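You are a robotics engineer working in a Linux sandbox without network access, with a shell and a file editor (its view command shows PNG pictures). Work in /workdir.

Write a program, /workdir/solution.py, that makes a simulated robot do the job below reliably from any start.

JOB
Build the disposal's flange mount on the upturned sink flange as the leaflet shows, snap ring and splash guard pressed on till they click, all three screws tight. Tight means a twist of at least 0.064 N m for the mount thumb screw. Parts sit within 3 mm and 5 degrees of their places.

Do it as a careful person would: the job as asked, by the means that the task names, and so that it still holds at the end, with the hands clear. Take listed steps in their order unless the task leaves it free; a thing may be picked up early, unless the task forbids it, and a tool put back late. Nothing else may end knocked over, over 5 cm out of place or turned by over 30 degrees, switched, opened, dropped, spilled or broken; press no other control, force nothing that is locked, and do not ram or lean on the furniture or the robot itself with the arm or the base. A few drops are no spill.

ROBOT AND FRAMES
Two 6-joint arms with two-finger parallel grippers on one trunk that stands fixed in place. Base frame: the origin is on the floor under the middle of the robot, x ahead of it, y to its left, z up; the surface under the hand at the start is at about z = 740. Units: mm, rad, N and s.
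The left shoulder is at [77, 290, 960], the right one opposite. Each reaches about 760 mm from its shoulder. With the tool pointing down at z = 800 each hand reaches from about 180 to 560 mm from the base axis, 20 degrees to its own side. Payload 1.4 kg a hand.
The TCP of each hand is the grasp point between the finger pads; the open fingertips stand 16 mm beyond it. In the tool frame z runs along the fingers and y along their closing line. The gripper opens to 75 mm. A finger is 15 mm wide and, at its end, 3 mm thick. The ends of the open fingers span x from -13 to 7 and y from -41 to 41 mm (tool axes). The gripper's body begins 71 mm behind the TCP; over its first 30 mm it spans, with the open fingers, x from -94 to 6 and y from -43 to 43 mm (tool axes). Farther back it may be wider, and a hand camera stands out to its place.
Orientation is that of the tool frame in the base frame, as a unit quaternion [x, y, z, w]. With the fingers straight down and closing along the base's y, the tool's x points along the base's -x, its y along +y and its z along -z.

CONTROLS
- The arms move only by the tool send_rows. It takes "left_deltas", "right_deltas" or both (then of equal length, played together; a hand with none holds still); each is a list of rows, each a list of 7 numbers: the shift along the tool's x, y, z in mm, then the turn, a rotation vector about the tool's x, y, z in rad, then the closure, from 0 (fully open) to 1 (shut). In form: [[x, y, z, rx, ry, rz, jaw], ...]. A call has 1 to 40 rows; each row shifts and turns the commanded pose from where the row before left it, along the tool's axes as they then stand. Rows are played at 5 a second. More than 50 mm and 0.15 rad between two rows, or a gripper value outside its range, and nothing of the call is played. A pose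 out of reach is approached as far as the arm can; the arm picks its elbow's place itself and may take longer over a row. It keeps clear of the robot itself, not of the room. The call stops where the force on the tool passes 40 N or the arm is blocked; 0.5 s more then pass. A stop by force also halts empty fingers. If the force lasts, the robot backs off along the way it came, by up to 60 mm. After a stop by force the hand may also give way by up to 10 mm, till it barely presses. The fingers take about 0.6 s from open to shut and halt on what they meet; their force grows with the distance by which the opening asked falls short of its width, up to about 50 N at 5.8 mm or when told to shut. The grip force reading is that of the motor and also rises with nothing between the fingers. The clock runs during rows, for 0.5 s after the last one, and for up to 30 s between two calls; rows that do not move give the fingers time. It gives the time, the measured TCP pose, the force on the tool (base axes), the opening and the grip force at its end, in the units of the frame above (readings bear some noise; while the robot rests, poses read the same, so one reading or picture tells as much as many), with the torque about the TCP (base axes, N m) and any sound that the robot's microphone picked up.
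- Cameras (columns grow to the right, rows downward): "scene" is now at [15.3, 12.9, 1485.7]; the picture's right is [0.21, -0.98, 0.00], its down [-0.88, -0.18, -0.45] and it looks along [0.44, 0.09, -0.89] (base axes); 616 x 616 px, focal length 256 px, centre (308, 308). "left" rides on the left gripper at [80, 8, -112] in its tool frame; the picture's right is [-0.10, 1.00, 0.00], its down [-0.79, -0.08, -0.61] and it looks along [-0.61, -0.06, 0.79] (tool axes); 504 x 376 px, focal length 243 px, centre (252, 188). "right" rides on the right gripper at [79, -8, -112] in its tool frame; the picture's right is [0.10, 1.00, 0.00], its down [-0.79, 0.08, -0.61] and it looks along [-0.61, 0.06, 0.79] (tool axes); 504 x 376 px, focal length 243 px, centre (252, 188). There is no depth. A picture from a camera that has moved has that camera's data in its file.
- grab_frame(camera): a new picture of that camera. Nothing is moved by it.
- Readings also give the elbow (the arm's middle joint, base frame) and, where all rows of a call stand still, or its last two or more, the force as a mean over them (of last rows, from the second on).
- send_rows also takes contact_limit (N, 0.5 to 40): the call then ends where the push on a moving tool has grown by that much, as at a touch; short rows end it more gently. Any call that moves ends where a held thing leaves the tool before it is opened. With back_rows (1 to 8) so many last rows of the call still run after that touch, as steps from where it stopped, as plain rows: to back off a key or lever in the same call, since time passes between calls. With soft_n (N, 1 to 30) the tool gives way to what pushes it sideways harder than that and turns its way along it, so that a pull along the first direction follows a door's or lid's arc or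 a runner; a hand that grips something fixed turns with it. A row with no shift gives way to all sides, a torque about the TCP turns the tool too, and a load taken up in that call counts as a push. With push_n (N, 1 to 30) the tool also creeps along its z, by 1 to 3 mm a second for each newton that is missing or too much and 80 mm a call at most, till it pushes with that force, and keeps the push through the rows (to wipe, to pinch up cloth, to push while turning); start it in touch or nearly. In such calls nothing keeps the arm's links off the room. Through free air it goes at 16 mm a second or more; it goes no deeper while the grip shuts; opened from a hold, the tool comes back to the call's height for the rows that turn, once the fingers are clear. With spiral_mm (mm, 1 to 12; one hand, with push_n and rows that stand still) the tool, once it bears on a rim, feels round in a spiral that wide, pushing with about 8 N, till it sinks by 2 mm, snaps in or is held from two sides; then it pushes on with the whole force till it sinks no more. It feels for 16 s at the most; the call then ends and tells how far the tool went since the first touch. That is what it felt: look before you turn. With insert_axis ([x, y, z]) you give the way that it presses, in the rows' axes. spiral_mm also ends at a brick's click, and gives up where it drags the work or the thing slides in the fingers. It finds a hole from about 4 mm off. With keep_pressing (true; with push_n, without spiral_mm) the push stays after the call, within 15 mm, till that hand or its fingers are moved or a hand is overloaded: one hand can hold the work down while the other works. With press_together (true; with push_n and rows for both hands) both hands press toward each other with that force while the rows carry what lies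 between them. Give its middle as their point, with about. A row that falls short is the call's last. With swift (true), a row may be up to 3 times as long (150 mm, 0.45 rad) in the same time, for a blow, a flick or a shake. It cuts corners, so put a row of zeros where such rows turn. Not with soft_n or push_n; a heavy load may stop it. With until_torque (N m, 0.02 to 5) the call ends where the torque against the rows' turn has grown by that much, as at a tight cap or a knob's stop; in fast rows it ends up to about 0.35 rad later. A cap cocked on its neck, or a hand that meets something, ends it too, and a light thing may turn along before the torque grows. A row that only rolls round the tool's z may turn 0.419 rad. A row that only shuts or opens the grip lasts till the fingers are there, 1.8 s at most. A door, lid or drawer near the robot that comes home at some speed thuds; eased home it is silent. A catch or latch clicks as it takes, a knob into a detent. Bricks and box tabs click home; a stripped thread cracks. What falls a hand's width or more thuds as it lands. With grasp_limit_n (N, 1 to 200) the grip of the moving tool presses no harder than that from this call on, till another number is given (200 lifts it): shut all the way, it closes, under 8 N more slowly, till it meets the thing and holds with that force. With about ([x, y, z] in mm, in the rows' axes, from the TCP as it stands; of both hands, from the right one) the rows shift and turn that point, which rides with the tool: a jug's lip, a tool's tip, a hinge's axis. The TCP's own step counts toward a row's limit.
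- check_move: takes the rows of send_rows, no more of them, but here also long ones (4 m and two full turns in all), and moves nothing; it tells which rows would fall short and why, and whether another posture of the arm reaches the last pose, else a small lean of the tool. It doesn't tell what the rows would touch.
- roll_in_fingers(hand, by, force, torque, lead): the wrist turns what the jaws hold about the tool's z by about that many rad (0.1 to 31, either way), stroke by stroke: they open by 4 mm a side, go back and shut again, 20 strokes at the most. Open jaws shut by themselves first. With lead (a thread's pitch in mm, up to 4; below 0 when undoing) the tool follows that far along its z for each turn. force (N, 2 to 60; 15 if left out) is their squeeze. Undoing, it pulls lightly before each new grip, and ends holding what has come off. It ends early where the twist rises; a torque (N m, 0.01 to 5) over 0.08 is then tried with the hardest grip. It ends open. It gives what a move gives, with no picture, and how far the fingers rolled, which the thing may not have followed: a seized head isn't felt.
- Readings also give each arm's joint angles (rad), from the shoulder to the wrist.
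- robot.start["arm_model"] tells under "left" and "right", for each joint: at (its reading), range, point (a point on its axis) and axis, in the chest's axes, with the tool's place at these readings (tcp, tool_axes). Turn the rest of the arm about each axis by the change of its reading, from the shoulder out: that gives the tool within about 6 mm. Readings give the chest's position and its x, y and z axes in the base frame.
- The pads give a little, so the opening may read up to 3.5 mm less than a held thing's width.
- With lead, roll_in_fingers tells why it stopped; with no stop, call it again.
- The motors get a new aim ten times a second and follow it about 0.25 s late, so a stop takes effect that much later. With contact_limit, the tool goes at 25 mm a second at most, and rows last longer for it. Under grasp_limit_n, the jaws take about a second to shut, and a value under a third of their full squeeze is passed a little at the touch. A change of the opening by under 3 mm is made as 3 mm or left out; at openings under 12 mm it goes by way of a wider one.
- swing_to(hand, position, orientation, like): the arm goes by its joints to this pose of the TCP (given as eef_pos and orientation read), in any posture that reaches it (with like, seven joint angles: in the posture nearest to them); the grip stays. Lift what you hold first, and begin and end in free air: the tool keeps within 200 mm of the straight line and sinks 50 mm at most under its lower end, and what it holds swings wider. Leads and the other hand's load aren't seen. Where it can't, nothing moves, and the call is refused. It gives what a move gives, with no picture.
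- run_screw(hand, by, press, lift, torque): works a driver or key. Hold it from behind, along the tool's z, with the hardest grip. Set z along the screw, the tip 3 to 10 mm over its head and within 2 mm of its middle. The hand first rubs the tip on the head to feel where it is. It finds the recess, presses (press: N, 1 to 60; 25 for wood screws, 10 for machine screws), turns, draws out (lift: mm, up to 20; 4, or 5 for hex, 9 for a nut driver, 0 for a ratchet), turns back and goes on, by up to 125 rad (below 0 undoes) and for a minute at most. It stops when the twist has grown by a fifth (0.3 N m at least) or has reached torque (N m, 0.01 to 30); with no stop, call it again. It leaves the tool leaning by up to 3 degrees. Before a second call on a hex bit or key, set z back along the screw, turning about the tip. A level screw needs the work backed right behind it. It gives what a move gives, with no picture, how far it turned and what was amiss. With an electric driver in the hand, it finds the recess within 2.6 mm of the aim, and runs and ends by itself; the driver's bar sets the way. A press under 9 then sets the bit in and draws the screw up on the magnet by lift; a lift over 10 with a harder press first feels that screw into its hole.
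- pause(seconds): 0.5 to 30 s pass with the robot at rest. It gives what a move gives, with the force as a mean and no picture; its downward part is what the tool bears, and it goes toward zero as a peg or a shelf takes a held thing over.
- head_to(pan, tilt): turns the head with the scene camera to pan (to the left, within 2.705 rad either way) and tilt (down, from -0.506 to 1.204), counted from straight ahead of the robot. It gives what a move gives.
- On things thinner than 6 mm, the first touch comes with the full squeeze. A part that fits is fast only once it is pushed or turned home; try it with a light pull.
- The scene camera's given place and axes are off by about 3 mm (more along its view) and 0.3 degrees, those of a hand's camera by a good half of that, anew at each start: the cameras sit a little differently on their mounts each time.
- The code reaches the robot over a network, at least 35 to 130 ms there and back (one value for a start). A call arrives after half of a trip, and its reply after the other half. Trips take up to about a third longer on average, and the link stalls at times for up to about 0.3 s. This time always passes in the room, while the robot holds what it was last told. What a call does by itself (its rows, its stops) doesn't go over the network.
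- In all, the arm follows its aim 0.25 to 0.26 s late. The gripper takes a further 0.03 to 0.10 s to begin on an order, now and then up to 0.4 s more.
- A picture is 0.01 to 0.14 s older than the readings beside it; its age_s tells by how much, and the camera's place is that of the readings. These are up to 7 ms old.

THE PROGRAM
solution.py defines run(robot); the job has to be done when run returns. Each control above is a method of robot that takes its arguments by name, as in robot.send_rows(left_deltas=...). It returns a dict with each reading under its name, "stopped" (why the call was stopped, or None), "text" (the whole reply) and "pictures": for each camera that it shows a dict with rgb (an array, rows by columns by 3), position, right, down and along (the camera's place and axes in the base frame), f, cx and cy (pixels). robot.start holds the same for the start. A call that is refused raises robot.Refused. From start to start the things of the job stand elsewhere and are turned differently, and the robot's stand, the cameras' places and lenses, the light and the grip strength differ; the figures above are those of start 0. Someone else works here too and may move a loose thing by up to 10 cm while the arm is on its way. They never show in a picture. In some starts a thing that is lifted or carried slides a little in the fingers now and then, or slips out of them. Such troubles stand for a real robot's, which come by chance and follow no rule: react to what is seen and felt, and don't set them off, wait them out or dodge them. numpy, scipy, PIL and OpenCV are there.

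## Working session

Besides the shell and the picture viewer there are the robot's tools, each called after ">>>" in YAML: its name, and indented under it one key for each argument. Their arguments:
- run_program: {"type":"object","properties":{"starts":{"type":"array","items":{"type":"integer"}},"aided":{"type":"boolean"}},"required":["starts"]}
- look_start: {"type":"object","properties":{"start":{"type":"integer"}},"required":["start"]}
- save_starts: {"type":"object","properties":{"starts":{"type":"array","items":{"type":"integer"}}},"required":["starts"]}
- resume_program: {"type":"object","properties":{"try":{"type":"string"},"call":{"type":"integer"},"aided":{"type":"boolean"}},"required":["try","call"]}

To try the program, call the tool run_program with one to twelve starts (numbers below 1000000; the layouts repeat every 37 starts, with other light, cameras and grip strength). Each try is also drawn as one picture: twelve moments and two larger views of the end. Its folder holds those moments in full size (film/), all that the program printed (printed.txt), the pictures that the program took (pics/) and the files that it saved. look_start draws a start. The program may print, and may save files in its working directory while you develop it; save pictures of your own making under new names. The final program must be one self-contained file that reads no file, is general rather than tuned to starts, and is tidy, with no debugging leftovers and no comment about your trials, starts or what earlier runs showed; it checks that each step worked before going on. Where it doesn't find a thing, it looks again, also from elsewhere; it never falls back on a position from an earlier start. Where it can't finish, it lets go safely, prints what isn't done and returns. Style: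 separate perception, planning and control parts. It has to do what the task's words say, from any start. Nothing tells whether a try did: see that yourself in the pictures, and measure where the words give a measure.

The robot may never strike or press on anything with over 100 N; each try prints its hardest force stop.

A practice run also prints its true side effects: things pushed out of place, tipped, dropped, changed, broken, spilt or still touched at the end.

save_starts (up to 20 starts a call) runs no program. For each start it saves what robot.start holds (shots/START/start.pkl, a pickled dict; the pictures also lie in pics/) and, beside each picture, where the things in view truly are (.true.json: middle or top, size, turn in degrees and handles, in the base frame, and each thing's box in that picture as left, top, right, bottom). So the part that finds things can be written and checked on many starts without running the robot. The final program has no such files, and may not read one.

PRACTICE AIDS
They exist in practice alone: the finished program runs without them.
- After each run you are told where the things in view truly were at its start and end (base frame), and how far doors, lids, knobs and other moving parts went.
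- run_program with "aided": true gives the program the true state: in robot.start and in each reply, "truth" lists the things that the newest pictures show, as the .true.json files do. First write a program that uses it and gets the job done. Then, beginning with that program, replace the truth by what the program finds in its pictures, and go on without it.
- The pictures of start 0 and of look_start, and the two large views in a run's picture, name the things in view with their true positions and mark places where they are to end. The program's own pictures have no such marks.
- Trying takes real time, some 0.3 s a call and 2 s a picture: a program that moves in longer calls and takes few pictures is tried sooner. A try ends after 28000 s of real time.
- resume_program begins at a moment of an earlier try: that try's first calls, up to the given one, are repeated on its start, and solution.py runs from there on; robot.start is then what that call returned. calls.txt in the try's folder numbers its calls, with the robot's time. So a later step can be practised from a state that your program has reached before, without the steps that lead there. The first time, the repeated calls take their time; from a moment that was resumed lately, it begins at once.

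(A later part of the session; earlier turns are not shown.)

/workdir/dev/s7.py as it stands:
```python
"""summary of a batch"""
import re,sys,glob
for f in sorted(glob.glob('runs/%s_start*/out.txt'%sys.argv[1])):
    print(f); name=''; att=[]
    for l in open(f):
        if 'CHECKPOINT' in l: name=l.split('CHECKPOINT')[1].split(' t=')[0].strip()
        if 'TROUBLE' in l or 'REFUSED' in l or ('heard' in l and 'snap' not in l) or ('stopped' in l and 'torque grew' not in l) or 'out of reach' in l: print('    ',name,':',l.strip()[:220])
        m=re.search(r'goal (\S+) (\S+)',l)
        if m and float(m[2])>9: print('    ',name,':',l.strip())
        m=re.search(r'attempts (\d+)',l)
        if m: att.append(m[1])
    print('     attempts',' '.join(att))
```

```bash
cd /workdir && python3 dev/s7.py 049; grep -h "DROP\|fallen\|TROUBLE" runs/049_start*/out.txt | cut -c1-220 | head -150; wc -l src/*.py
```

```text
runs/049_start16/out.txt
     put on the fiber gasket : 102 TROUBLE dropped for a test put_on
     put on the backup ring : 228 TROUBLE dropped for a test put_on
     put on the mounting ring : 321 TROUBLE dropped for a test put_on
     put on the snap ring : 443 TROUBLE dropped for a test put_on
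     put on the splash guard : 511 TROUBLE dropped for a test put_on
     press the splash guard home : 585    [t=882 send_rows {}] ['heard: snap', 'stopped in row 2 (right hand): the force on the tool passed its limit at 40 N (the readings are from after the stop); the commanded pose is now the measured one']
     attempts 1 1 2
runs/049_start21/out.txt
     put on the fiber gasket : 96 TROUBLE dropped for a test put_on
     put on the backup ring : 186 TROUBLE dropped for a test put_on
     put on the mounting ring : 286 TROUBLE dropped for a test put_on
     put on the snap ring : 465 TROUBLE dropped for a test put_on
     press the snap ring home : 515    [t=860 send_rows {}] ['stopped in row 2 (left hand): the arm was blocked (hand on something outside); the commanded pose is now the measured one']
     press the snap ring home : 554    [t=906 send_rows {}] ['stopped in row 1 (left hand): the arm was blocked (hand on something outside); the commanded pose is now the measured one']
     put on the splash guard : 617 TROUBLE dropped for a test put_on
     attempts 1 1 1 1
runs/049_start35/out.txt
     put on the fiber gasket : 107 TROUBLE dropped for a test put_on
     put on the backup ring : 216 TROUBLE dropped for a test put_on
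     put on the mounting ring : 353 TROUBLE dropped for a test put_on
     put on the snap ring : 428 TROUBLE the snap ring is no longer where it was pick
     put on the snap ring : 472 TROUBLE dropped for a test put_on
     put on the splash guard : 552 TROUBLE dropped for a test put_on
     press the splash guard home : 719    [t=1172 send_rows {}] ['stopped in row 2 (right hand): the arm was blocked (hand on something outside); the commanded pose is now the measured one']
     press the splash guard home : 753    [t=1208 send_rows {}] ['stopped in row 2 (right hand): the arm was blocked (hand on something outside); the commanded pose is now the measured one']
     press the splash guard home : 789    [t=1248 send_rows {}] ['stopped in row 1 (right hand): the arm was blocked (hand on something outside); the commanded pose is now the measured one']
     press the splash guard home : 793 TROUBLE the splash guard did not click attempt
     attempts 1 1 1
runs/049_start7/out.txt
     put on the fiber gasket : 100 TROUBLE dropped for a test put_on
     put on the backup ring : 188 TROUBLE dropped for a test put_on
     put on the mounting ring : 277    [t=404 send_rows {}] ['stopped in row 6 (right hand): the held thing left the tool; the commanded pose is now the measured one']
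     put on the mounting ring : 278 TROUBLE the right hand was stopped move
     put on the mounting ring : 319 TROUBLE dropped for a test put_on
     put on the mounting ring : 427 TROUBLE the mounting ring was not found fetch
     put on the snap ring : 568 TROUBLE dropped for a test put_on
     press the snap ring home : 763    [t=1140 send_rows {}] ['stopped in row 2 (right hand): the arm was blocked (hand on something outside); the commanded pose is now the measured one']
     press the snap ring home : 806 TROUBLE the snap ring did not click attempt
     press the snap ring home : 846    [t=1236 send_rows {}] ['stopped in row 2 (left hand): the arm was blocked (hand on something outside); the commanded pose is now the measured one']
     press the snap ring home : 1006    [t=1425 send_rows {}] ['stopped in row 2 (right hand): the arm was blocked (hand on something outside); the commanded pose is now the measured one']
     press the snap ring home : 1038    [t=1462 send_rows {}] ['stopped in row 2 (right hand): the arm was blocked (hand on something outside); the commanded pose is now the measured one']
     press the snap ring home : 1042 TROUBLE the snap ring did not click attempt
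     press the snap ring home : 1092    [t=1526 send_rows {}] ['stopped in row 2 (left hand): the arm was blocked (hand on something outside); the commanded pose is now the measured one']
     press the snap ring home : 1286    [t=1753 send_rows {}] ['stopped in row 2 (right hand): the arm was blocked (hand on something outside); the commanded pose is now the measured one']
     press the snap ring home : 1290 TROUBLE the snap ring did not click attempt
     put on the splash guard : 1436 TROUBLE dropped for a test put_on
     attempts 1 1 4 2
 101 DROP fiber gasket 4 30
 102 TROUBLE dropped for a test put_on
 122       fallen fiber gasket sup 0.80 merit 0.78 [327.3 -18.4 805.7 | yaw -1.4 tilt -14.5,22.3] TRUE (336 -18 803 y-170 t27)
 122       fallen fiber gasket sup 0.80 merit 0.78 [327.5 -18.3 805.9 | yaw -1.4 tilt -13.9,22.3] TRUE (336 -18 803 y-170 t27)
 125       fallen fiber gasket sup 0.78 merit 0.66 [328.3 -19.7 805.8 | yaw 1.2 tilt -14.8,22.6] TRUE (336 -18 803 y-170 t27)
 125       fallen fiber gasket sup 0.78 merit 0.53 [340.6 7.4 782.7 | yaw 0.5 tilt -17.3,20.5] TRUE (336 -18 803 y-170 t27)
 227 DROP backup ring 15 30
 228 TROUBLE dropped for a test put_on
 248       fallen backup ring sup 0.93 merit 0.93 [316.8 -27.6 810.1 | yaw 0.5 tilt -15.9,-8.0] TRUE (326 -30 810 y-74 t18)
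 248       fallen backup ring sup 0.92 merit 0.92 [316.8 -27.6 810.1 | yaw -1.6 tilt -15.9,-8.0] TRUE (326 -30 810 y-74 t18)
 251       fallen backup ring sup 0.94 merit 0.94 [317.5 -29.8 811.2 | yaw 1.1 tilt -15.5,-7.8] TRUE (326 -30 810 y-74 t18)
 251       fallen backup ring sup 0.94 merit 0.94 [317.5 -29.9 811.2 | yaw 0.5 tilt -15.5,-7.8] TRUE (326 -30 810 y-74 t18)
 320 DROP mounting ring 8 30
 321 TROUBLE dropped for a test put_on
 338       fallen mounting ring sup 0.73 merit 0.70 [324.5 -18.1 809.5 | yaw -3.0 tilt -14.2,19.6] TRUE (335 -18 803 y-47 t26)
 338       fallen mounting ring sup 0.73 merit 0.70 [324.7 -18.1 809.3 | yaw 0.8 tilt -14.6,19.6] TRUE (335 -18 803 y-47 t26)
 342       fallen mounting ring sup 0.58 merit 0.47 [326.7 -22.3 807.3 | yaw 0.3 tilt -16.5,18.2] TRUE (335 -18 803 y-47 t26)
 342       fallen mounting ring sup 0.42 merit 0.40 [325.2 -28.7 816.2 | yaw -0.1 tilt -16.4,15.9] TRUE (335 -18 803 y-47 t26)
 345       fallen mounting ring sup 0.75 merit 0.67 [326.0 -20.4 806.2 | yaw 0.7 tilt -16.3,19.3] TRUE (335 -18 803 y-47 t26)
 345       fallen mounting ring sup 0.75 merit 0.67 [326.1 -20.4 806.1 | yaw 0.4 tilt -16.4,19.3] TRUE (335 -18 803 y-47 t26)
 442 DROP snap ring 2 30
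 443 TROUBLE dropped for a test put_on
 510 DROP splash guard 4 4
 511 TROUBLE dropped for a test put_on
  95 DROP fiber gasket 15 15
  96 TROUBLE dropped for a test put_on
 114       fallen fiber gasket sup 0.79 merit 0.79 [393.1 39.5 805.5 | yaw 1.9 tilt -15.5,27.8] TRUE (398 46 804 y-161 t33)
 114       fallen fiber gasket sup 0.79 merit 0.79 [393.1 39.4 805.4 | yaw 2.0 tilt -15.5,27.9] TRUE (398 46 804 y-161 t33)
 117       fallen fiber gasket sup 0.81 merit 0.81 [392.3 38.9 806.6 | yaw -5.5 tilt -15.1,27.0] TRUE (398 46 804 y-161 t33)
 117       fallen fiber gasket sup 0.81 merit 0.81 [392.3 38.9 806.5 | yaw -5.5 tilt -15.1,27.0] TRUE (398 46 804 y-161 t33)
 185 DROP backup ring 55 4
 186 TROUBLE dropped for a test put_on
 207       fallen backup ring sup 0.69 merit 0.69 [438.0 -17.3 800.0 | yaw 0.4 tilt 16.2,-19.1] TRUE (446 -15 801 y33 t26)
 207       fallen backup ring sup 0.56 merit 0.56 [445.2 -22.0 789.7 | yaw 0.3 tilt 16.1,-18.3] TRUE (446 -15 801 y33 t26)
 210       fallen backup ring sup 0.69 merit 0.69 [436.7 -18.1 801.7 | yaw 0.5 tilt 16.6,-18.8] TRUE (446 -15 801 y33 t26)
 210       fallen backup ring sup 0.70 merit 0.69 [416.3 30.4 817.2 | yaw -0.2 tilt -1.0,25.9] TRUE (446 -15 801 y33 t26)
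 285 DROP mounting ring 2 30
 286 TROUBLE dropped for a test put_on
 304       fallen mounting ring sup 0.48 merit 0.32 [399.2 9.8 788.2 | yaw -1.5 tilt -13.2,-23.4] TRUE (405 21 807 y-39 t27)
 304       fallen mounting ring sup 0.35 merit 0.32 [404.4 25.0 815.8 | yaw -0.7 tilt -14.4,-19.2] TRUE (405 21 807 y-39 t27)
 307       fallen mounting ring sup 0.65 merit 0.59 [398.5 21.1 807.0 | yaw -2.1 tilt -10.5,-24.5] TRUE (405 21 807 y-39 t27)
 307       fallen mounting ring sup 0.71 merit 0.51 [418.2 20.5 790.6 | yaw -0.3 tilt -13.3,-18.0] TRUE (405 21 807 y-39 t27)
 333       fallen mounting ring sup 0.49 merit 0.35 [398.8 11.5 792.9 | yaw -1.9 tilt -8.3,-21.4] TRUE (405 21 807 y-39 t27)
 333       fallen mounting ring sup 0.35 merit 0.31 [403.9 24.2 814.9 | yaw -0.7 tilt -14.3,-19.0] TRUE (405 21 807 y-39 t27)
 336       fallen mounting ring sup 0.66 merit 0.60 [398.2 21.1 807.3 | yaw -2.1 tilt -10.5,-24.6] TRUE (405 21 807 y-39 t27)
 336       fallen mounting ring sup 0.64 merit 0.58 [397.6 21.1 807.5 | yaw -3.5 tilt -11.4,-25.3] TRUE (405 21 807 y-39 t27)
 361       fallen mounting ring sup 0.36 merit 0.32 [404.0 25.0 814.4 | yaw -0.9 tilt -14.1,-20.3] TRUE (405 21 807 y-39 t27)
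 361       fallen mounting ring sup 0.32 merit 0.29 [401.1 21.8 812.1 | yaw -0.4 tilt -10.7,-16.8] TRUE (405 21 807 y-39 t27)
 364       fallen mounting ring sup 0.67 merit 0.61 [398.4 21.3 807.1 | yaw -2.1 tilt -10.6,-24.6] TRUE (405 21 807 y-39 t27)
 364       fallen mounting ring sup 0.64 merit 0.58 [397.9 21.3 807.4 | yaw -3.6 tilt -10.9,-25.1] TRUE (405 21 807 y-39 t27)
 367       fallen mounting ring sup 0.44 merit 0.41 [419.6 -14.5 795.4 | yaw -2.2 tilt 5.9,-31.5] TRUE (405 21 807 y-39 t27)
 367       fallen mounting ring sup 0.50 merit 0.36 [404.7 11.3 795.7 | yaw -1.6 tilt -13.0,-23.4] TRUE (405 21 807 y-39 t27)
 370       fallen mounting ring sup 0.65 merit 0.53 [431.4 -46.6 772.7 | yaw -1.7 tilt 4.4,-32.7] TRUE (405 21 807 y-39 t27)
 370       fallen mounting ring sup 0.49 merit 0.46 [427.1 -24.7 787.2 | yaw -1.6 tilt 4.2,-31.2] TRUE (405 21 807 y-39 t27)
 373       fallen mounting ring sup 0.72 merit 0.66 [399.2 20.6 806.2 | yaw -0.5 tilt -13.7,-20.8] TRUE (405 21 807 y-39 t27)
 373       fallen mounting ring sup 0.70 merit 0.66 [399.2 20.7 806.1 | yaw 1.3 tilt -12.9,-21.1] TRUE (405 21 807 y-39 t27)
 464 DROP snap ring 4 15
 465 TROUBLE dropped for a test put_on
 616 DROP splash guard 30 15
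 617 TROUBLE dropped for a test put_on
 637       fallen splash guard sup 0.78 merit 0.78 [375.6 4.3 811.8 | yaw 0.0 tilt -0.4,-0.4] TRUE (383 8 814 y107 t1)
 637       fallen splash guard sup 0.78 merit 0.78 [375.6 4.3 811.8 | yaw -0.0 tilt -0.4,-0.4] TRUE (383 8 814 y107 t1)
 640       fallen splash guard sup 0.78 merit 0.78 [376.8 4.7 812.4 | yaw 0.0 tilt -0.9,-0.3] TRUE (383 8 814 y107 t1)
 640       fallen splash guard sup 0.78 merit 0.78 [377.0 4.7 812.3 | yaw -0.0 tilt -0.9,-0.3] TRUE (383 8 814 y107 t1)
 106 DROP fiber gasket 8 15
 107 TROUBLE dropped for a test put_on
 124       fallen fiber gasket sup 0.62 merit 0.51 [369.4 65.6 801.1 | yaw -1.9 tilt -16.4,-23.9] TRUE (363 68 802 y-66 t32)
 124       fallen fiber gasket sup 0.43 merit 0.40 [371.6 68.5 815.4 | yaw -0.3 tilt -16.9,-19.1] TRUE (363 68 802 y-66 t32)
 127       fallen fiber gasket sup 0.73 merit 0.73 [369.9 68.3 805.3 | yaw -1.3 tilt -16.8,-25.3] TRUE (363 68 802 y-66 t32)
 127       fallen fiber gasket sup 0.73 merit 0.73 [369.9 68.3 805.3 | yaw -1.3 tilt -16.8,-25.4] TRUE (363 68 802 y-66 t32)
 130       fallen fiber gasket sup 0.66 merit 0.49 [381.1 49.2 789.5 | yaw -1.8 tilt -17.6,-24.6] TRUE (363 68 802 y-66 t32)
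 130       fallen fiber gasket sup 0.49 merit 0.48 [368.7 76.4 818.1 | yaw -0.9 tilt -19.9,-23.5] TRUE (363 68 802 y-66 t32)
 133       fallen fiber gasket sup 0.73 merit 0.68 [369.2 69.0 805.4 | yaw -2.3 tilt -16.6,-25.6] TRUE (363 68 802 y-66 t32)
 133       fallen fiber gasket sup 0.73 merit 0.68 [369.2 69.1 805.5 | yaw -1.4 tilt -16.6,-25.7] TRUE (363 68 802 y-66 t32)
 215 DROP backup ring 55 4
 216 TROUBLE dropped for a test put_on
 234       fallen backup ring sup 0.61 merit 0.61 [345.3 29.0 796.9 | yaw -1.1 tilt -12.4,-20.1] TRUE (343 33 802 y-45 t25)
 234       fallen backup ring sup 0.58 merit 0.58 [353.3 40.5 807.5 | yaw -1.0 tilt -10.6,-17.2] TRUE (343 33 802 y-45 t25)
 237       fallen backup ring sup 0.53 merit 0.53 [331.2 34.3 806.3 | yaw -1.0 tilt -18.7,-22.4] TRUE (343 33 802 y-45 t25)
 237       fallen backup ring sup 0.52 merit 0.52 [356.1 30.5 796.2 | yaw -0.7 tilt -12.5,-17.5] TRUE (343 33 802 y-45 t25)
 240       fallen backup ring sup 0.77 merit 0.77 [445.8 -43.3 759.7 | yaw -0.4 tilt 1.1,-32.8] TRUE (343 33 802 y-45 t25)
 240       fallen backup ring sup 0.74 merit 0.74 [355.7 -61.5 747.4 | yaw 0.5 tilt -1.3,-33.1] TRUE (343 33 802 y-45 t25)
 243       fallen backup ring sup 1.00 merit 1.00 [550.6 -45.9 788.5 | yaw 0.1 tilt 24.4,-0.5] TRUE (343 33 802 y-45 t25)
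 243       fallen backup ring sup 1.00 merit 1.00 [574.7 -63.6 777.0 | yaw 0.1 tilt 24.4,-0.5] TRUE (343 33 802 y-45 t25)
 246       fallen backup ring sup 0.84 merit 0.80 [662.0 -62.3 744.6 | yaw 0.4 tilt 35.0,-1.0] TRUE (343 33 802 y-45 t25)
 246       fallen backup ring sup 0.76 merit 0.76 [657.7 -44.8 749.0 | yaw 0.3 tilt 35.0,-0.9] TRUE (343 33 802 y-45 t25)
 252       fallen backup ring sup 0.38 merit 0.38 [686.2 37.4 759.6 | yaw 0.1 tilt 25.5,-26.0] TRUE (343 33 802 y-45 t25)
 252       fallen backup ring sup 0.31 merit 0.27 [678.5 63.2 764.0 | yaw -1.6 tilt 33.9,4.1] TRUE (343 33 802 y-45 t25)
 255       fallen backup ring sup 1.00 merit 1.00 [646.8 -190.5 749.5 | yaw 0.3 tilt 36.5,-0.9] TRUE (343 33 802 y-45 t25)
 255       fallen backup ring sup 1.00 merit 1.00 [631.2 -180.6 762.6 | yaw 0.3 tilt 36.5,-0.9] TRUE (343 33 802 y-45 t25)
 259       fallen backup ring sup 1.00 merit 1.00 [624.4 -127.4 761.2 | yaw 0.3 tilt 30.4,-0.7] TRUE (343 33 802 y-45 t25)
 259       fallen backup ring sup 0.99 merit 0.99 [601.0 -146.2 775.5 | yaw 0.2 tilt 30.4,-0.7] TRUE (343 33 802 y-45 t25)
 284       fallen backup ring sup 0.65 merit 0.65 [349.0 30.6 800.7 | yaw -1.2 tilt -12.2,-20.5] TRUE (343 33 802 y-45 t25)
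 284       fallen backup ring sup 0.59 merit 0.59 [337.8 21.7 788.4 | yaw -0.7 tilt -14.7,-19.1] TRUE (343 33 802 y-45 t25)
 287       fallen backup ring sup 0.61 merit 0.61 [344.6 34.0 802.9 | yaw -0.4 tilt -15.4,-18.3] TRUE (343 33 802 y-45 t25)
 287       fallen backup ring sup 0.54 merit 0.54 [355.7 30.9 796.5 | yaw -0.8 tilt -12.0,-17.6] TRUE (343 33 802 y-45 t25)
 352 DROP mounting ring 15 4
 353 TROUBLE dropped for a test put_on
 375       fallen mounting ring sup 0.70 merit 0.69 [377.4 94.9 810.0 | yaw -5.4 tilt 9.4,30.2] TRUE (374 98 804 y-71 t27)
 375       fallen mounting ring sup 0.70 merit 0.69 [377.3 94.9 809.9 | yaw -5.4 tilt 9.4,30.2] TRUE (374 98 804 y-71 t27)
 378       fallen mounting ring sup 0.68 merit 0.64 [376.0 92.8 807.2 | yaw 2.0 tilt 5.5,25.9] TRUE (374 98 804 y-71 t27)
 378       fallen mounting ring sup 0.67 merit 0.64 [375.4 92.7 807.8 | yaw 1.2 tilt 5.6,25.7] TRUE (374 98 804 y-71 t27)
 428 TROUBLE the snap ring is no longer where it was pick
 471 DROP snap ring 55 15
 472 TROUBLE dropped for a test put_on
 551 DROP splash guard 8 4
 552 TROUBLE dropped for a test put_on
 793 TROUBLE the splash guard did not click attempt
  99 DROP fiber gasket 2 4
 100 TROUBLE dropped for a test put_on
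 119       fallen fiber gasket sup 0.85 merit 0.81 [369.6 30.8 804.4 | yaw -1.2 tilt -12.7,12.2] TRUE (365 31 806 y-79 t18)
 119       fallen fiber gasket sup 0.85 merit 0.81 [369.6 30.8 804.4 | yaw 1.1 tilt -12.7,12.2] TRUE (365 31 806 y-79 t18)
 122       fallen fiber gasket sup 0.86 merit 0.84 [367.2 30.2 805.7 | yaw -2.3 tilt -11.5,12.0] TRUE (365 31 806 y-79 t18)
 122       fallen fiber gasket sup 0.86 merit 0.84 [367.4 30.2 805.5 | yaw 3.9 tilt -11.7,11.9] TRUE (365 31 806 y-79 t18)
 187 DROP backup ring 15 4
 188 TROUBLE dropped for a test put_on
 207       fallen backup ring sup 0.94 merit 0.94 [367.5 41.8 807.9 | yaw -1.8 tilt -8.3,26.9] TRUE (363 43 807 y-29 t29)
 207       fallen backup ring sup 0.94 merit 0.94 [367.5 41.8 807.9 | yaw 2.8 tilt -8.3,26.9] TRUE (363 43 807 y-29 t29)
 278 TROUBLE the right hand was stopped move
 318 DROP mounting ring 8 4
 319 TROUBLE dropped for a test put_on
 339       fallen mounting ring sup 0.42 merit 0.30 [382.2 3.9 788.7 | yaw 0.5 tilt 16.3,-19.8] TRUE (374 19 808 y41 t31)
 342       fallen mounting ring sup 0.55 merit 0.44 [369.4 33.5 809.4 | yaw 1.7 tilt 19.1,-25.4] TRUE (374 19 808 y41 t31)
 342       fallen mounting ring sup 0.52 merit 0.44 [363.4 5.5 797.6 | yaw 0.6 tilt 20.4,-22.5] TRUE (374 19 808 y41 t31)
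 371       fallen mounting ring sup 0.58 merit 0.49 [362.9 26.3 809.3 | yaw 1.4 tilt 19.0,-24.2] TRUE (374 19 808 y41 t31)
 371       fallen mounting ring sup 0.58 merit 0.30 [397.8 -29.8 760.3 | yaw 0.6 tilt 21.0,-23.4] TRUE (374 19 808 y41 t31)
 399       fallen mounting ring sup 0.61 merit 0.54 [361.4 31.6 813.2 | yaw 1.5 tilt 18.7,-24.5] TRUE (374 19 808 y41 t31)
 399       fallen mounting ring sup 0.52 merit 0.48 [364.9 51.2 819.6 | yaw 1.5 tilt 20.9,-26.4] TRUE (374 19 808 y41 t31)
 427       fallen mounting ring sup 0.70 merit 0.56 [371.7 14.0 798.2 | yaw 1.3 tilt 19.1,-24.1] TRUE (374 19 808 y41 t31)
 427       fallen mounting ring sup 0.50 merit 0.46 [366.6 46.9 816.8 | yaw 1.7 tilt 20.2,-26.7] TRUE (374 19 808 y41 t31)
 427 TROUBLE the mounting ring was not found fetch
 442       fallen mounting ring sup 0.68 merit 0.62 [373.9 23.8 807.2 | yaw 1.7 tilt 17.8,-24.4] TRUE (374 19 808 y41 t31)
 442       fallen mounting ring sup 0.67 merit 0.62 [374.0 23.9 807.0 | yaw 1.0 tilt 17.7,-24.2] TRUE (374 19 808 y41 t31)
 567 DROP snap ring 4 4
 568 TROUBLE dropped for a test put_on
 806 TROUBLE the snap ring did not click attempt
1042 TROUBLE the snap ring did not click attempt
1290 TROUBLE the snap ring did not click attempt
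1435 DROP splash guard 30 4
1436 TROUBLE dropped for a test put_on
1457       fallen splash guard sup 0.79 merit 0.79 [390.8 10.7 812.4 | yaw 0.0 tilt 0.4,-0.5] TRUE (388 10 814 y148 t1)
1457       fallen splash guard sup 0.79 merit 0.79 [390.9 10.8 812.5 | yaw -0.0 tilt 0.4,-0.5] TRUE (388 10 814 y148 t1)
    90 src/a_geometry.py
   239 src/b_shapes.py
   157 src/c_view.py
   191 src/d_find.py
   160 src/e_bench.py
   154 src/g_arm.py
   327 src/h_plan.py
   210 src/k_hand.py
   327 src/m_job.py
   398 src/n_steps.py
  2253 total
```

```bash
cd /workdir && cat src/a_geometry.py src/b_shapes.py src/c_view.py
```

```text
"""Builds the disposal's flange mount on the upturned sink flange.

Units are mm, rad and N. A pose is a 4 x 4 matrix. The parts of this file:
geometry, perception, planning, control, and the job itself.
"""
import itertools
import math
from dataclasses import dataclass
from typing import Optional, Sequence

import cv2
import numpy as np
from scipy.spatial.transform import Rotation

# ======================================================================
# Geometry
# ======================================================================

TABLE = 740.0
CHEST_FRONT, CHEST_TOP = 158.0, 878.0
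UP = np.array([0.0, 0.0, 1.0])
DEG = math.pi / 180


def rotation(vector):
    return cv2.Rodrigues(np.array(vector, float))[0]


def rotation_vector(matrix):
    return Rotation.from_matrix(matrix[:3, :3]).as_rotvec()


def pose(matrix=np.eye(3), place=(0, 0, 0)):
    result = np.eye(4)
    result[:3, :3], result[:3, 3] = matrix[:3, :3], place
    return result


def shift(x, y, z):
    return pose(place=(x, y, z))


def turn(x=0.0, y=0.0, z=0.0):
    return pose(rotation((x, y, z)))


def level(x, y, z, yaw):
    return pose(rotation((0, 0, yaw)), (x, y, z))


def inverse(frame):
    return pose(frame[:3, :3].T, -frame[:3, :3].T @ frame[:3, 3])


def apply(frame, points):
    return np.asarray(points, float) @ frame[:3, :3].T + frame[:3, 3]


def nudged(frame, step):
    """The frame, shifted by step[:3] and turned about its origin by step[3:]."""
    return pose(rotation(step[3:]) @ frame[:3, :3], frame[:3, 3] + step[:3])


def offset(frame, origin):
    """The step that nudges origin to frame."""
    return np.r_[frame[:3, 3] - origin[:3, 3], rotation_vector(frame[:3, :3] @ origin[:3, :3].T)]


def yaw_of(frame):
    return math.atan2(frame[1, 0] - frame[0, 1], frame[0, 0] + frame[1, 1])


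def laid(frame, height):
    """The frame, made level at a height."""
    return level(*frame[:2, 3], height, yaw_of(frame))


def tilt_of(frame):
    return math.acos(min(1.0, abs(frame[2, 2])))


def wrap(angle, period=2 * math.pi):
    return (angle + period / 2) % period - period / 2


def norm(vector):
    return float(np.linalg.norm(vector))


DOWN = turn(y=math.pi)


# ======================================================================
# Perception: what the things look like
# ======================================================================

# How an edge differs from its outside, in brightness, warmth and greenness.
ANY, BRIGHT, DARK = (0, 0, 0), (1, 0, 0), (-1, 0, 0)
WARM, COOL, RED, BLACK = (0, 1, 0), (0, -1, 0), (0, 0.6, -0.8), (-0.8, 0, -0.6)
# An edge counts always, where its wall faces the camera, or where it faces away.
ALWAYS, FRONT, BACK = 0, 1, -1


class Shape:
    """Points on a thing's edges, and the solid rings that may hide them.

    Key edges belong to the marks that tell how the thing is turned; folds counts the turns that look alike.
    A picture shows the thing if it bears out more than the share of its edges that is given as proof.
    """

    def __init__(self, folds=0, proof=0.55):
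        self.rows, self.posts, self.solids, self.tabs = np.zeros((0, 14)), [], [], []
        self.folds, self.proof, self.mark, self.skin = folds, proof, None, None

    def _add(self, points, tangents, normals, look, side, key):
        tail = np.tile([*look, side, key], (len(points), 1))
        self.rows = np.vstack([self.rows, np.hstack([points, tangents, normals, tail])])

    def circle(self, radius, z, look, side=ALWAYS, centre=(0, 0), hole=False, key=False, density=2):
        count = max(12, int(round(radius)) * density)
        angle = np.arange(count) * 2 * math.pi / count
        out = np.c_[np.cos(angle), np.sin(angle), 0 * angle]
        self._add(radius * out + [*centre, z], np.cross(UP, out), -out if hole else out, look, side, key)

    def line(self, start, end, normal, look, side=ALWAYS, count=5, key=False):
        start, end = np.array(start, float), np.array(end, float)
        share = (np.arange(count)[:, None] + 1) / (count + 1)
        ones = np.ones((count, 1))
        self._add(start + share * (end - start), ones * (end - start) / norm(end - start),
                  ones * normal, look, side, key)

    def square(self, half, z, look, side, count=20):
        for out in (-1, 1):
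            self.line((out * half, -half, z), (out * half, half, z), (out, 0, 0), look, side, count)
            self.line((-half, out * half, z), (half, out * half, z), (0, out, 0), look, side, count)

    def wall(self, radius, bottom, top, look, **options):
        """The outline of a round wall: its foot in front and its top behind."""
        self.circle(radius, bottom, look, FRONT, **options)
        self.circle(radius, top, look, BACK, **options)

    def post(self, radius, bottom, top, look, centre=(0, 0), count=5, key=False):
        """An upright cylinder, whose side edges depend on the viewpoint."""
        self.posts.append((np.array(centre, float), radius, bottom, top, look, count, key))

    def solid(self, inner, outer, bottom, top, centre=(0, 0)):
        self.solids.append((np.array(centre, float), inner, outer, bottom, top))

    def colour(self, radius, z, low, high):
        """A circle on the thing's face, and the bounds of the brightness, warmth and greenness there."""
        angle = np.arange(36) * 10 * DEG
        self.skin = np.c_[radius * np.cos(angle), radius * np.sin(angle), z + 0 * angle], low, high

    def hides(self, points, eye, slack=0.3, count=None):
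        hidden, ray = np.zeros(len(points), bool), eye - points
        rise = np.where(np.abs(ray[:, 2]) < 1e-6, 1e-6, ray[:, 2])
        for centre, inner, outer, bottom, top in self.solids[:count]:
            a, b = (bottom + slack - points[:, 2]) / rise, (top - slack - points[:, 2]) / rise
            enter, leave = np.maximum(np.minimum(a, b), 0), np.minimum(np.maximum(a, b), 1)
            start, run = points[:, :2] - centre, ray[:, :2]
            closest = np.clip(-(start * run).sum(1) / ((run * run).sum(1) + 1e-9), enter, leave)
            near, first, last = (np.hypot(*(start + run * t[:, None]).T) for t in (closest, enter, leave))
            hidden |= (leave > enter) & (near < outer - slack) & (np.maximum(first, last) > inner + slack)
        return hidden

    def gap(self, points):
        """The least distance of these points from the thing."""
        least = math.inf
        for centre, inner, outer, bottom, top in self.solids + self.tabs:
            radius, z = np.hypot(*(points[:, :2] - centre).T), points[:, 2]
            least = min(least, np.hypot(radius - radius.clip(inner, outer), z - z.clip(bottom, top)).min())
        return least

    def edges(self, eye):
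        """The rows of the edge points that can be seen from eye."""
        sides = Shape()
        for centre, radius, bottom, top, look, count, key in self.posts:
            towards = eye[:2] - centre
            if norm(towards) > 3 * radius:
                for sign in (-1, 1):
                    angle = math.atan2(towards[1], towards[0]) + sign * math.acos(radius / norm(towards))
                    out = np.array([math.cos(angle), math.sin(angle)])
                    foot = centre + radius * out
                    sides.line((*foot, bottom), (*foot, top), (*out, 0), look, count=count, key=key)
        rows = np.vstack([self.rows, sides.rows])
        facing = ((eye - rows[:, :3]) * rows[:, 6:9]).sum(1)
        return rows[(rows[:, 12] * facing >= 0) & ~self.hides(rows[:, :3], eye)]


NECK_RADIUS, NECK_BORE, NECK_TOP = 42.0, 38.75, 74.0
LUG_RING, LUG_TOP = 56.7, 16.0
LUG_ANGLES = np.array([90, 210, 330]) * DEG
SCREW_LENGTH, HEAD_FOOT, SEATED_SCREW = 50.5, 42.0, 41.5
GREY = (0.42, -0.1, -0.04), (1.0, 0.13, 0.09)


def board_shape():
    shape = Shape(folds=4)
    shape.square(100, 30, WARM, BACK)
    shape.square(99.9, -0.4, WARM, FRONT, count=10)
    shape.square(82.1, 32.4, COOL, BACK)
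    shape.square(81.85, 31.2, COOL, FRONT)
    shape.circle(NECK_BORE, NECK_TOP - 0.8, BRIGHT, hole=True, key=True)
    shape.solid(NECK_BORE, NECK_RADIUS, 30, NECK_TOP - 0.8)
    shape.solid(-1, 100, 0, 30)
    return shape


def tabbed_ring_shape(inner, outer, half_width, tab_inner, tab_outer, height, look, mark_look, colours):
    """A flat ring with an upright tab on its x axis."""
    shape, thickness, middle = Shape(folds=1), 2.8, (tab_inner + tab_outer) / 2
    shape.wall(outer, 0, thickness, look)
    shape.wall(inner, 0, thickness, look, hole=True)
    shape.solid(inner, outer, 0, thickness)
    section = [(middle, z) for z in np.arange(4, height - 0.5, 1.0)]
    for sign in (-1, 1):
        y, out = sign * half_width, (0, sign, 0)
        shape.line((middle, y, thickness), (middle, y, height), out, look, count=4, key=True)
        if tab_inner > outer:
            shape.line((outer, y, 0), (tab_outer, y, 0), out, look, FRONT, key=True)
            shape.line((outer, y, thickness), (tab_inner, y, thickness), out, look, BACK, key=True)
            section += [(r, 1.5) for r in np.linspace(outer + 3, middle, 5)]
    shape.line((tab_outer, -half_width, height), (tab_outer, half_width, height), (1, 0, 0), look, BACK, key=True)
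    shape.line((tab_inner, -half_width, height), (tab_inner, half_width, height), (-1, 0, 0), look, BACK, key=True)
    shape.tabs.append((np.array([middle, 0]), -1, half_width, 0, height))
    shape.mark = np.array(section), 0.0, half_width / middle, mark_look
    shape.colour((inner + outer) / 2, thickness, *colours)
    return shape


def backup_ring_shape():
    shape = Shape()
    shape.circle(68.4, 12.3, ANY)
    shape.circle(64.8, 12.3, ANY, FRONT, hole=True)
    shape.circle(64.8, 2.5, ANY, FRONT, hole=True)
    shape.wall(43.15, 1.1, 2.4, ANY, hole=True)
    shape.solid(43.15, 68.4, 0, 2.4)
    shape.solid(64.8, 68.4, 0, 12.3)
    shape.colour(50, 2.5, *GREY)
    return shape


def add_screw(shape, centre, tip, key=False, density=2):
    """Adds a screw's head, shank and collar to a shape."""
    collar, foot, top = tip + 17, tip + HEAD_FOOT, tip + SCREW_LENGTH
    shape.circle(9.55, top + 0.1, ANY, centre=centre, key=key, density=density)
    shape.circle(9.6, foot - 0.4, ANY, FRONT, centre, key=key)
    shape.post(9.7, foot, top, ANY, centre, 3, key)
    shape.post(2.85, collar, foot, ANY, centre, 7, key)
    shape.circle(5, collar, ANY, centre=centre, key=key)
    shape.solid(-1, 9.7, foot, top, centre)
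    shape.solid(-1, 2.8, tip, top, centre)
    shape.solid(-1, 5, collar - 2, collar, centre)


def mounting_ring_shape(screws=()):
    """The ring with any screws in it, each given by its lug's angle and the height of its tip over the ring's underside."""
    shape, top = Shape(folds=3), LUG_TOP - 0.7
    centres = LUG_RING * np.c_[np.cos(LUG_ANGLES), np.sin(LUG_ANGLES)]
    shape.wall(50.3, 0.3, top, WARM)
    shape.circle(50.4, top + 0.2, BRIGHT, FRONT)
    shape.wall(42.6, 1, top, WARM, hole=True)
    shape.circle(42.5, top - 0.8, BRIGHT, FRONT, hole=True)
    shape.solid(42.6, 50.3, 0, top)
    for centre in centres:
        shape.wall(6.8, 0.5, top, WARM, centre=centre, key=True)
        shape.circle(6.85, top, BRIGHT, FRONT, centre, key=True)
        shape.wall(3.35, top - 1.1, top - 0.1, BRIGHT, centre=centre, hole=True, key=True)
        shape.post(6.7, 0, top, WARM, centre, count=3, key=True)
        shape.solid(4.2, 6.8, 0, top, centre)
    places = shape.rows[:, :2]
    off_wall = np.linalg.norm(places, axis=1) > 51.1
    off_lugs = np.linalg.norm(places[:, None] - centres, axis=2).min(1) > 7.5
    shape.rows = shape.rows[np.where(shape.rows[:, 13] > 0, off_wall, off_lugs)]
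    for lug, tip in screws:
        add_screw(shape, LUG_RING * np.array([math.cos(lug), math.sin(lug)]), tip, key=True)
    section = [(r, z) for r in (53, 55, 58, 60) for z in (top, 10, 5)]
    shape.mark = np.array(section), LUG_ANGLES[0], 6 / LUG_RING, WARM
    shape.colour(46.5, top, (0.4, 0.07, 0.025), (1.0, 0.4, 0.15))
    return shape


def guard_shape():
    shape = Shape(folds=8)
    shape.wall(42.5, 8, 11.2, BLACK)
    shape.circle(38.2, 21, BLACK, BACK)
    shape.circle(38.2, 21, BRIGHT, FRONT)
    shape.circle(33, 21, BRIGHT, FRONT, hole=True)
    shape.circle(33, 3.5, DARK, FRONT, hole=True)
    shape.wall(5.4, 0, 3.5, ANY, hole=True)
    shape.solid(33, 38.2, 0, 21)
    shape.solid(33, 42.5, 8, 11.2)
    shape.solid(5.4, 33, 0, 3.5)
    shape.colour(20, 3.5, (0.15, -0.1, -0.07), (0.54, 0.14, 0.04))
    return shape


def screw_shape(sleeve=False):
    shape = Shape(proof=0.69)
    add_screw(shape, (0, 0), 0, density=2 if sleeve else 6)
    if sleeve:
        shape.post(7.3, -3, 15, BLACK)
        shape.wall(7.3, -3, 15, BLACK)
    else:
        shape.post(2.9, 0, 15, ANY, count=6)
        shape.circle(2.7, 0, ANY, FRONT)
    shape.colour(5, SCREW_LENGTH, *GREY)
    return shape


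BOARD, BACKUP_RING, MOUNTING_RING, GUARD = board_shape(), backup_ring_shape(), mounting_ring_shape(), guard_shape()
GASKET = tabbed_ring_shape(42.4, 60.0, 8.1, 72.6, 75.8, 16, WARM, RED, ((0.45, 0.17, -0.2), (1.0, 0.5, -0.05)))
SNAP_RING = tabbed_ring_shape(42.55, 46.8, 7.2, 45, 48.3, 14.5, BLACK, BLACK,
                              ((0.15, -0.13, -0.07), (0.85, 0.12, 0.12)))
SCREW, SCREW_IN_SLEEVE = screw_shape(), screw_shape(sleeve=True)
TABLE_TOP = Shape()
TABLE_TOP.solid(-1, 9000, 0, TABLE - 2)


def finger_shape(opening):
    shape = Shape()
    for sign in (-1, 1):
        def at(x, y, z):
            return x, sign * (opening / 2 + y), z
        shape.line(at(6.6, 2.08, 14), at(6.4, 6.21, -8), (0, sign, 0), DARK, count=12)
        shape.line(at(6.6, 7.34, -14), at(6.6, 20.35, -45), (0, sign, 0), DARK, count=12)
        shape.line(at(-16.3, -0.28, 0), at(-44, 1.67, -30), (0, -sign, 0), DARK, count=12)
        shape.line(at(4.6, 0.3, 16.4), at(4.6, 2.2, 16.4), (0.8, 0, 0.6), DARK, count=3)
    return shape


# ======================================================================
# Perception: pictures and edge fits
# ======================================================================

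# The left hand's outline in its own picture, with the jaws open and shut.
HAND_OPEN = np.array([(188, 160), (165, 190), (95, 252), (82, 274), (130, 345), (150, 376), (370, 376),
                      (410, 335), (446, 276), (412, 230), (340, 175), (317, 149), (313, 165), (328, 262),
                      (258, 268), (258, 300), (194, 300), (194, 175)], float)
HAND_SHUT = np.array([(250, 155), (238, 182), (188, 245), (148, 278), (130, 345), (150, 376), (385, 376),
                      (398, 335), (385, 290), (312, 238), (264, 182), (253, 155), (250, 170), (252, 262),
                      (252, 268), (252, 300), (252, 300), (252, 170)], float)


class View:
    """A hand camera's picture with the camera's pose."""

    def __init__(self, picture, camera, side, opening):
        self.camera, self.focal = camera, picture["f"]
        self.middle = np.array([picture["cx"], picture["cy"]], float)
        image = cv2.GaussianBlur(picture["rgb"].astype(np.float32), (0, 0), 0.6)
        red, green, blue = cv2.split(image)
        total = red + green + blue + 30
        self.channels = np.dstack([np.sqrt(total / 765), (red - blue) / total,
                                   (1.5 * green - 0.75 * (red + blue)) / total])
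        self.size = np.array(image.shape[1::-1])
        outline = HAND_SHUT + (HAND_OPEN - HAND_SHUT) * opening / 75
        if side == "right":
            outline = outline * [-1, 1] + [self.size[0], 0]
        hand = cv2.fillPoly(np.zeros(image.shape[:2], np.uint8), [outline.round().astype(np.int32)], 1)
        self.blocked = cv2.dilate(hand, cv2.getStructuringElement(cv2.MORPH_ELLIPSE, (11, 11))) > 0
        self.blocked[:3] = self.blocked[-3:] = self.blocked[:, :3] = self.blocked[:, -3:] = True
        if self.eye[2] > CHEST_TOP:
            self.blocked |= self.ground(self.grid(1), CHEST_TOP)[..., 0] < CHEST_FRONT - 4

    @property
    def eye(self):
        return self.camera[:3, 3]

    def grid(self, step):
        return np.stack(np.meshgrid(np.arange(0, self.size[0], step), np.arange(0, self.size[1], step)), -1) + 0.5

    def project(self, points):
        local = (points - self.eye) @ self.camera[:3, :3]
        depth = np.where(local[..., 2:] > 10, local[..., 2:], 1e-3)
        return local[..., :2] / depth * self.focal + self.middle

    def ground(self, pixels, height):
        """Where the rays through these pixels meet a level; far away where they do not."""
        rays = np.concatenate([(pixels - self.middle) / self.focal, np.ones_like(pixels[..., :1])], -1)
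        rays = rays @ self.camera[:3, :3].T
        return self.eye + rays * (height - self.eye[2]) / np.minimum(rays[..., 2:], -1e-3)

    def shows(self, pixels):
        index = np.clip(pixels, 0, self.size - 1).astype(int)
        return ~self.blocked[index[..., 1], index[..., 0]]

    def sample(self, pixels):
        return cv2.remap(self.channels, np.clip(pixels - 0.5, -9, 999).astype(np.float32), None,
                         cv2.INTER_CUBIC, borderMode=cv2.BORDER_REPLICATE)

    def sees(self, points, others=()):
        """Which points are hidden neither by the hand nor by the others, given as shapes with their poses."""
        seen = self.shows(self.project(points))
        for other, place in others:
            back = inverse(place)
            seen &= ~other.hides(apply(back, points), apply(back, self.eye), slack=-1.0)
        return seen

    def expect(self, shape, frame, others=(), clip=True):
        """The edge points in view: their rows, pixels and outward directions."""
        rows = shape.edges(apply(inverse(frame), self.eye))
        if clip:
            rows = rows[self.sees(apply(frame, rows[:, :3]), others)]
        points = apply(frame, rows[:, :3])
        pixels = self.project(points)
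        along = self.project(points + 0.1 * rows[:, 3:6] @ frame[:3, :3].T) - pixels
        outside = self.project(points + 0.1 * rows[:, 6:9] @ frame[:3, :3].T) - pixels
        out = along[:, ::-1] * [1, -1] / (np.linalg.norm(along, axis=1, keepdims=True) + 1e-12)
        return rows, pixels, out * np.where((out * outside).sum(1, keepdims=True) < 0, -1, 1)

    def find_edges(self, looks, pixels, out, spread):
        """For each point, the distance to the likeliest edge across it, and a weight."""
        if not len(pixels):
            return np.zeros(0), np.zeros(0)
        reach = math.ceil(2.5 * spread) + 1.5
        steps = np.arange(-reach, reach + 0.1, 0.5)
        grid = pixels[:, None] + steps[None, :, None] * out[:, None]
        beside = (out[:, ::-1] * [1, -1])[:, None]
        profile = sum(self.sample(grid + k * beside) for k in (-1, 0, 1)) / 3
        change = profile[:, :-2] - profile[:, 2:]
        edge = np.where(looks.any(1)[:, None], (change * looks[:, None]).sum(2), np.linalg.norm(change, axis=2))
        before, here, after, steps = edge[:, :-2], edge[:, 1:-1], edge[:, 2:], steps[2:-2]
        peak = (here >= before) & (here > after) & (here > 0.01)
        merit = np.where(peak, np.sqrt(np.abs(here)) * np.exp(-0.5 * (steps / spread) ** 2), 0)
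        best = (np.arange(len(pixels)), merit.argmax(1))
        bend = np.minimum(before[best] - 2 * here[best] + after[best], -1e-9)
        distance = steps[best[1]] + np.clip(0.25 * (before[best] - after[best]) / bend, -0.5, 0.5)
        return distance, np.where(merit[best] > 0, np.minimum(1, here[best] / 0.035), 0)

    def sensitivity(self, points, out, origin):
        """How the points move across their edges as their thing is nudged."""
        local = (points - self.eye) @ self.camera[:3, :3]
        gain = np.c_[out, -(out * local[:, :2]).sum(1) / local[:, 2]] * self.focal / local[:, 2:]
        gain = gain @ self.camera[:3, :3].T
        return np.c_[gain, np.cross(points - origin, gain)]


class Fit:
    """A fitted pose, its information matrix, and the shares of its edges and key edges that the picture bears out."""

    def __init__(self, view, shape, frame, information, agrees, keys):
        self.view, self.shape, self.frame, self.information = view, shape, frame, information
        self.support = agrees.mean() if len(agrees) else 0.0
        self.keyed = agrees[keys].sum() / max(12, keys.sum())
        self.share = len(agrees) / max(1, len(shape.edges(apply(inverse(frame), view.eye))))
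        self.merit = self.support * min(1.0, 1.3 * self.share) ** 0.5

    def colour(self, others=()):
        """The face's middling brightness, warmth and greenness."""
        points = apply(self.frame, self.shape.skin[0])
        points = points[self.view.sees(points, others)]
        return np.median(self.view.sample(self.view.project(points)[None])[0], 0) if len(points) else np.full(3, -9.0)

    def has_colour(self, others=()):
        colour, (_, low, high) = self.colour(others), self.shape.skin
        return bool(np.all((low <= colour) & (colour <= high)))


def fit_shape(view, shape, frame, leeway, spreads=(4, 2.5, 1.5, 1, 1), others=(), prior=None, pivot=None, keys=True):
    """Fits a shape to the picture's edges.

    Leeway is the spread of the three shifts and three turns away from the prior pose, along and about
    the axes of the pivot. Without keys, the marks that depend on the thing's turn are left out.
    """
    prior = frame if prior is None else prior
    pivot = shift(*prior[:3, 3]) if pivot is None else pivot
    axes, lever = pivot[:3, :3].T, pivot[:3, 3] - prior[:3, 3]
    motion = np.block([[axes, axes @ np.cross(np.eye(3), lever).T], [0 * axes, axes]])
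    stiffness = motion.T @ np.diag(1 / np.array(leeway, float) ** 2) @ motion
    for spread in spreads:
        rows, pixels, out = view.expect(shape, frame, others)
        used = (rows[:, 13] == 0) | keys
        rows, pixels, out = rows[used], pixels[used], out[used]
        distance, strength = view.find_edges(rows[:, 9:12], pixels, out, spread)
        target = pixels + distance[:, None] * out
        scale = max(0.35, 0.35 * spread)
        for _ in range(3):
            points = apply(frame, rows[:, :3])
            miss = ((target - view.project(points)) * out).sum(1)
            weight = strength / (1 + (miss / scale) ** 2) / (2 * scale) ** 2
            slope = view.sensitivity(points, out, frame[:3, 3])
            information = slope.T @ (slope * weight[:, None])
            pull = slope.T @ (weight * miss) + stiffness @ offset(prior, frame)
            frame = nudged(frame, np.linalg.solve(information + stiffness, pull))
    return Fit(view, shape, frame, information, (strength > 0.3) * np.exp(-0.5 * (miss / 0.7) ** 2), rows[:, 13] > 0)
```

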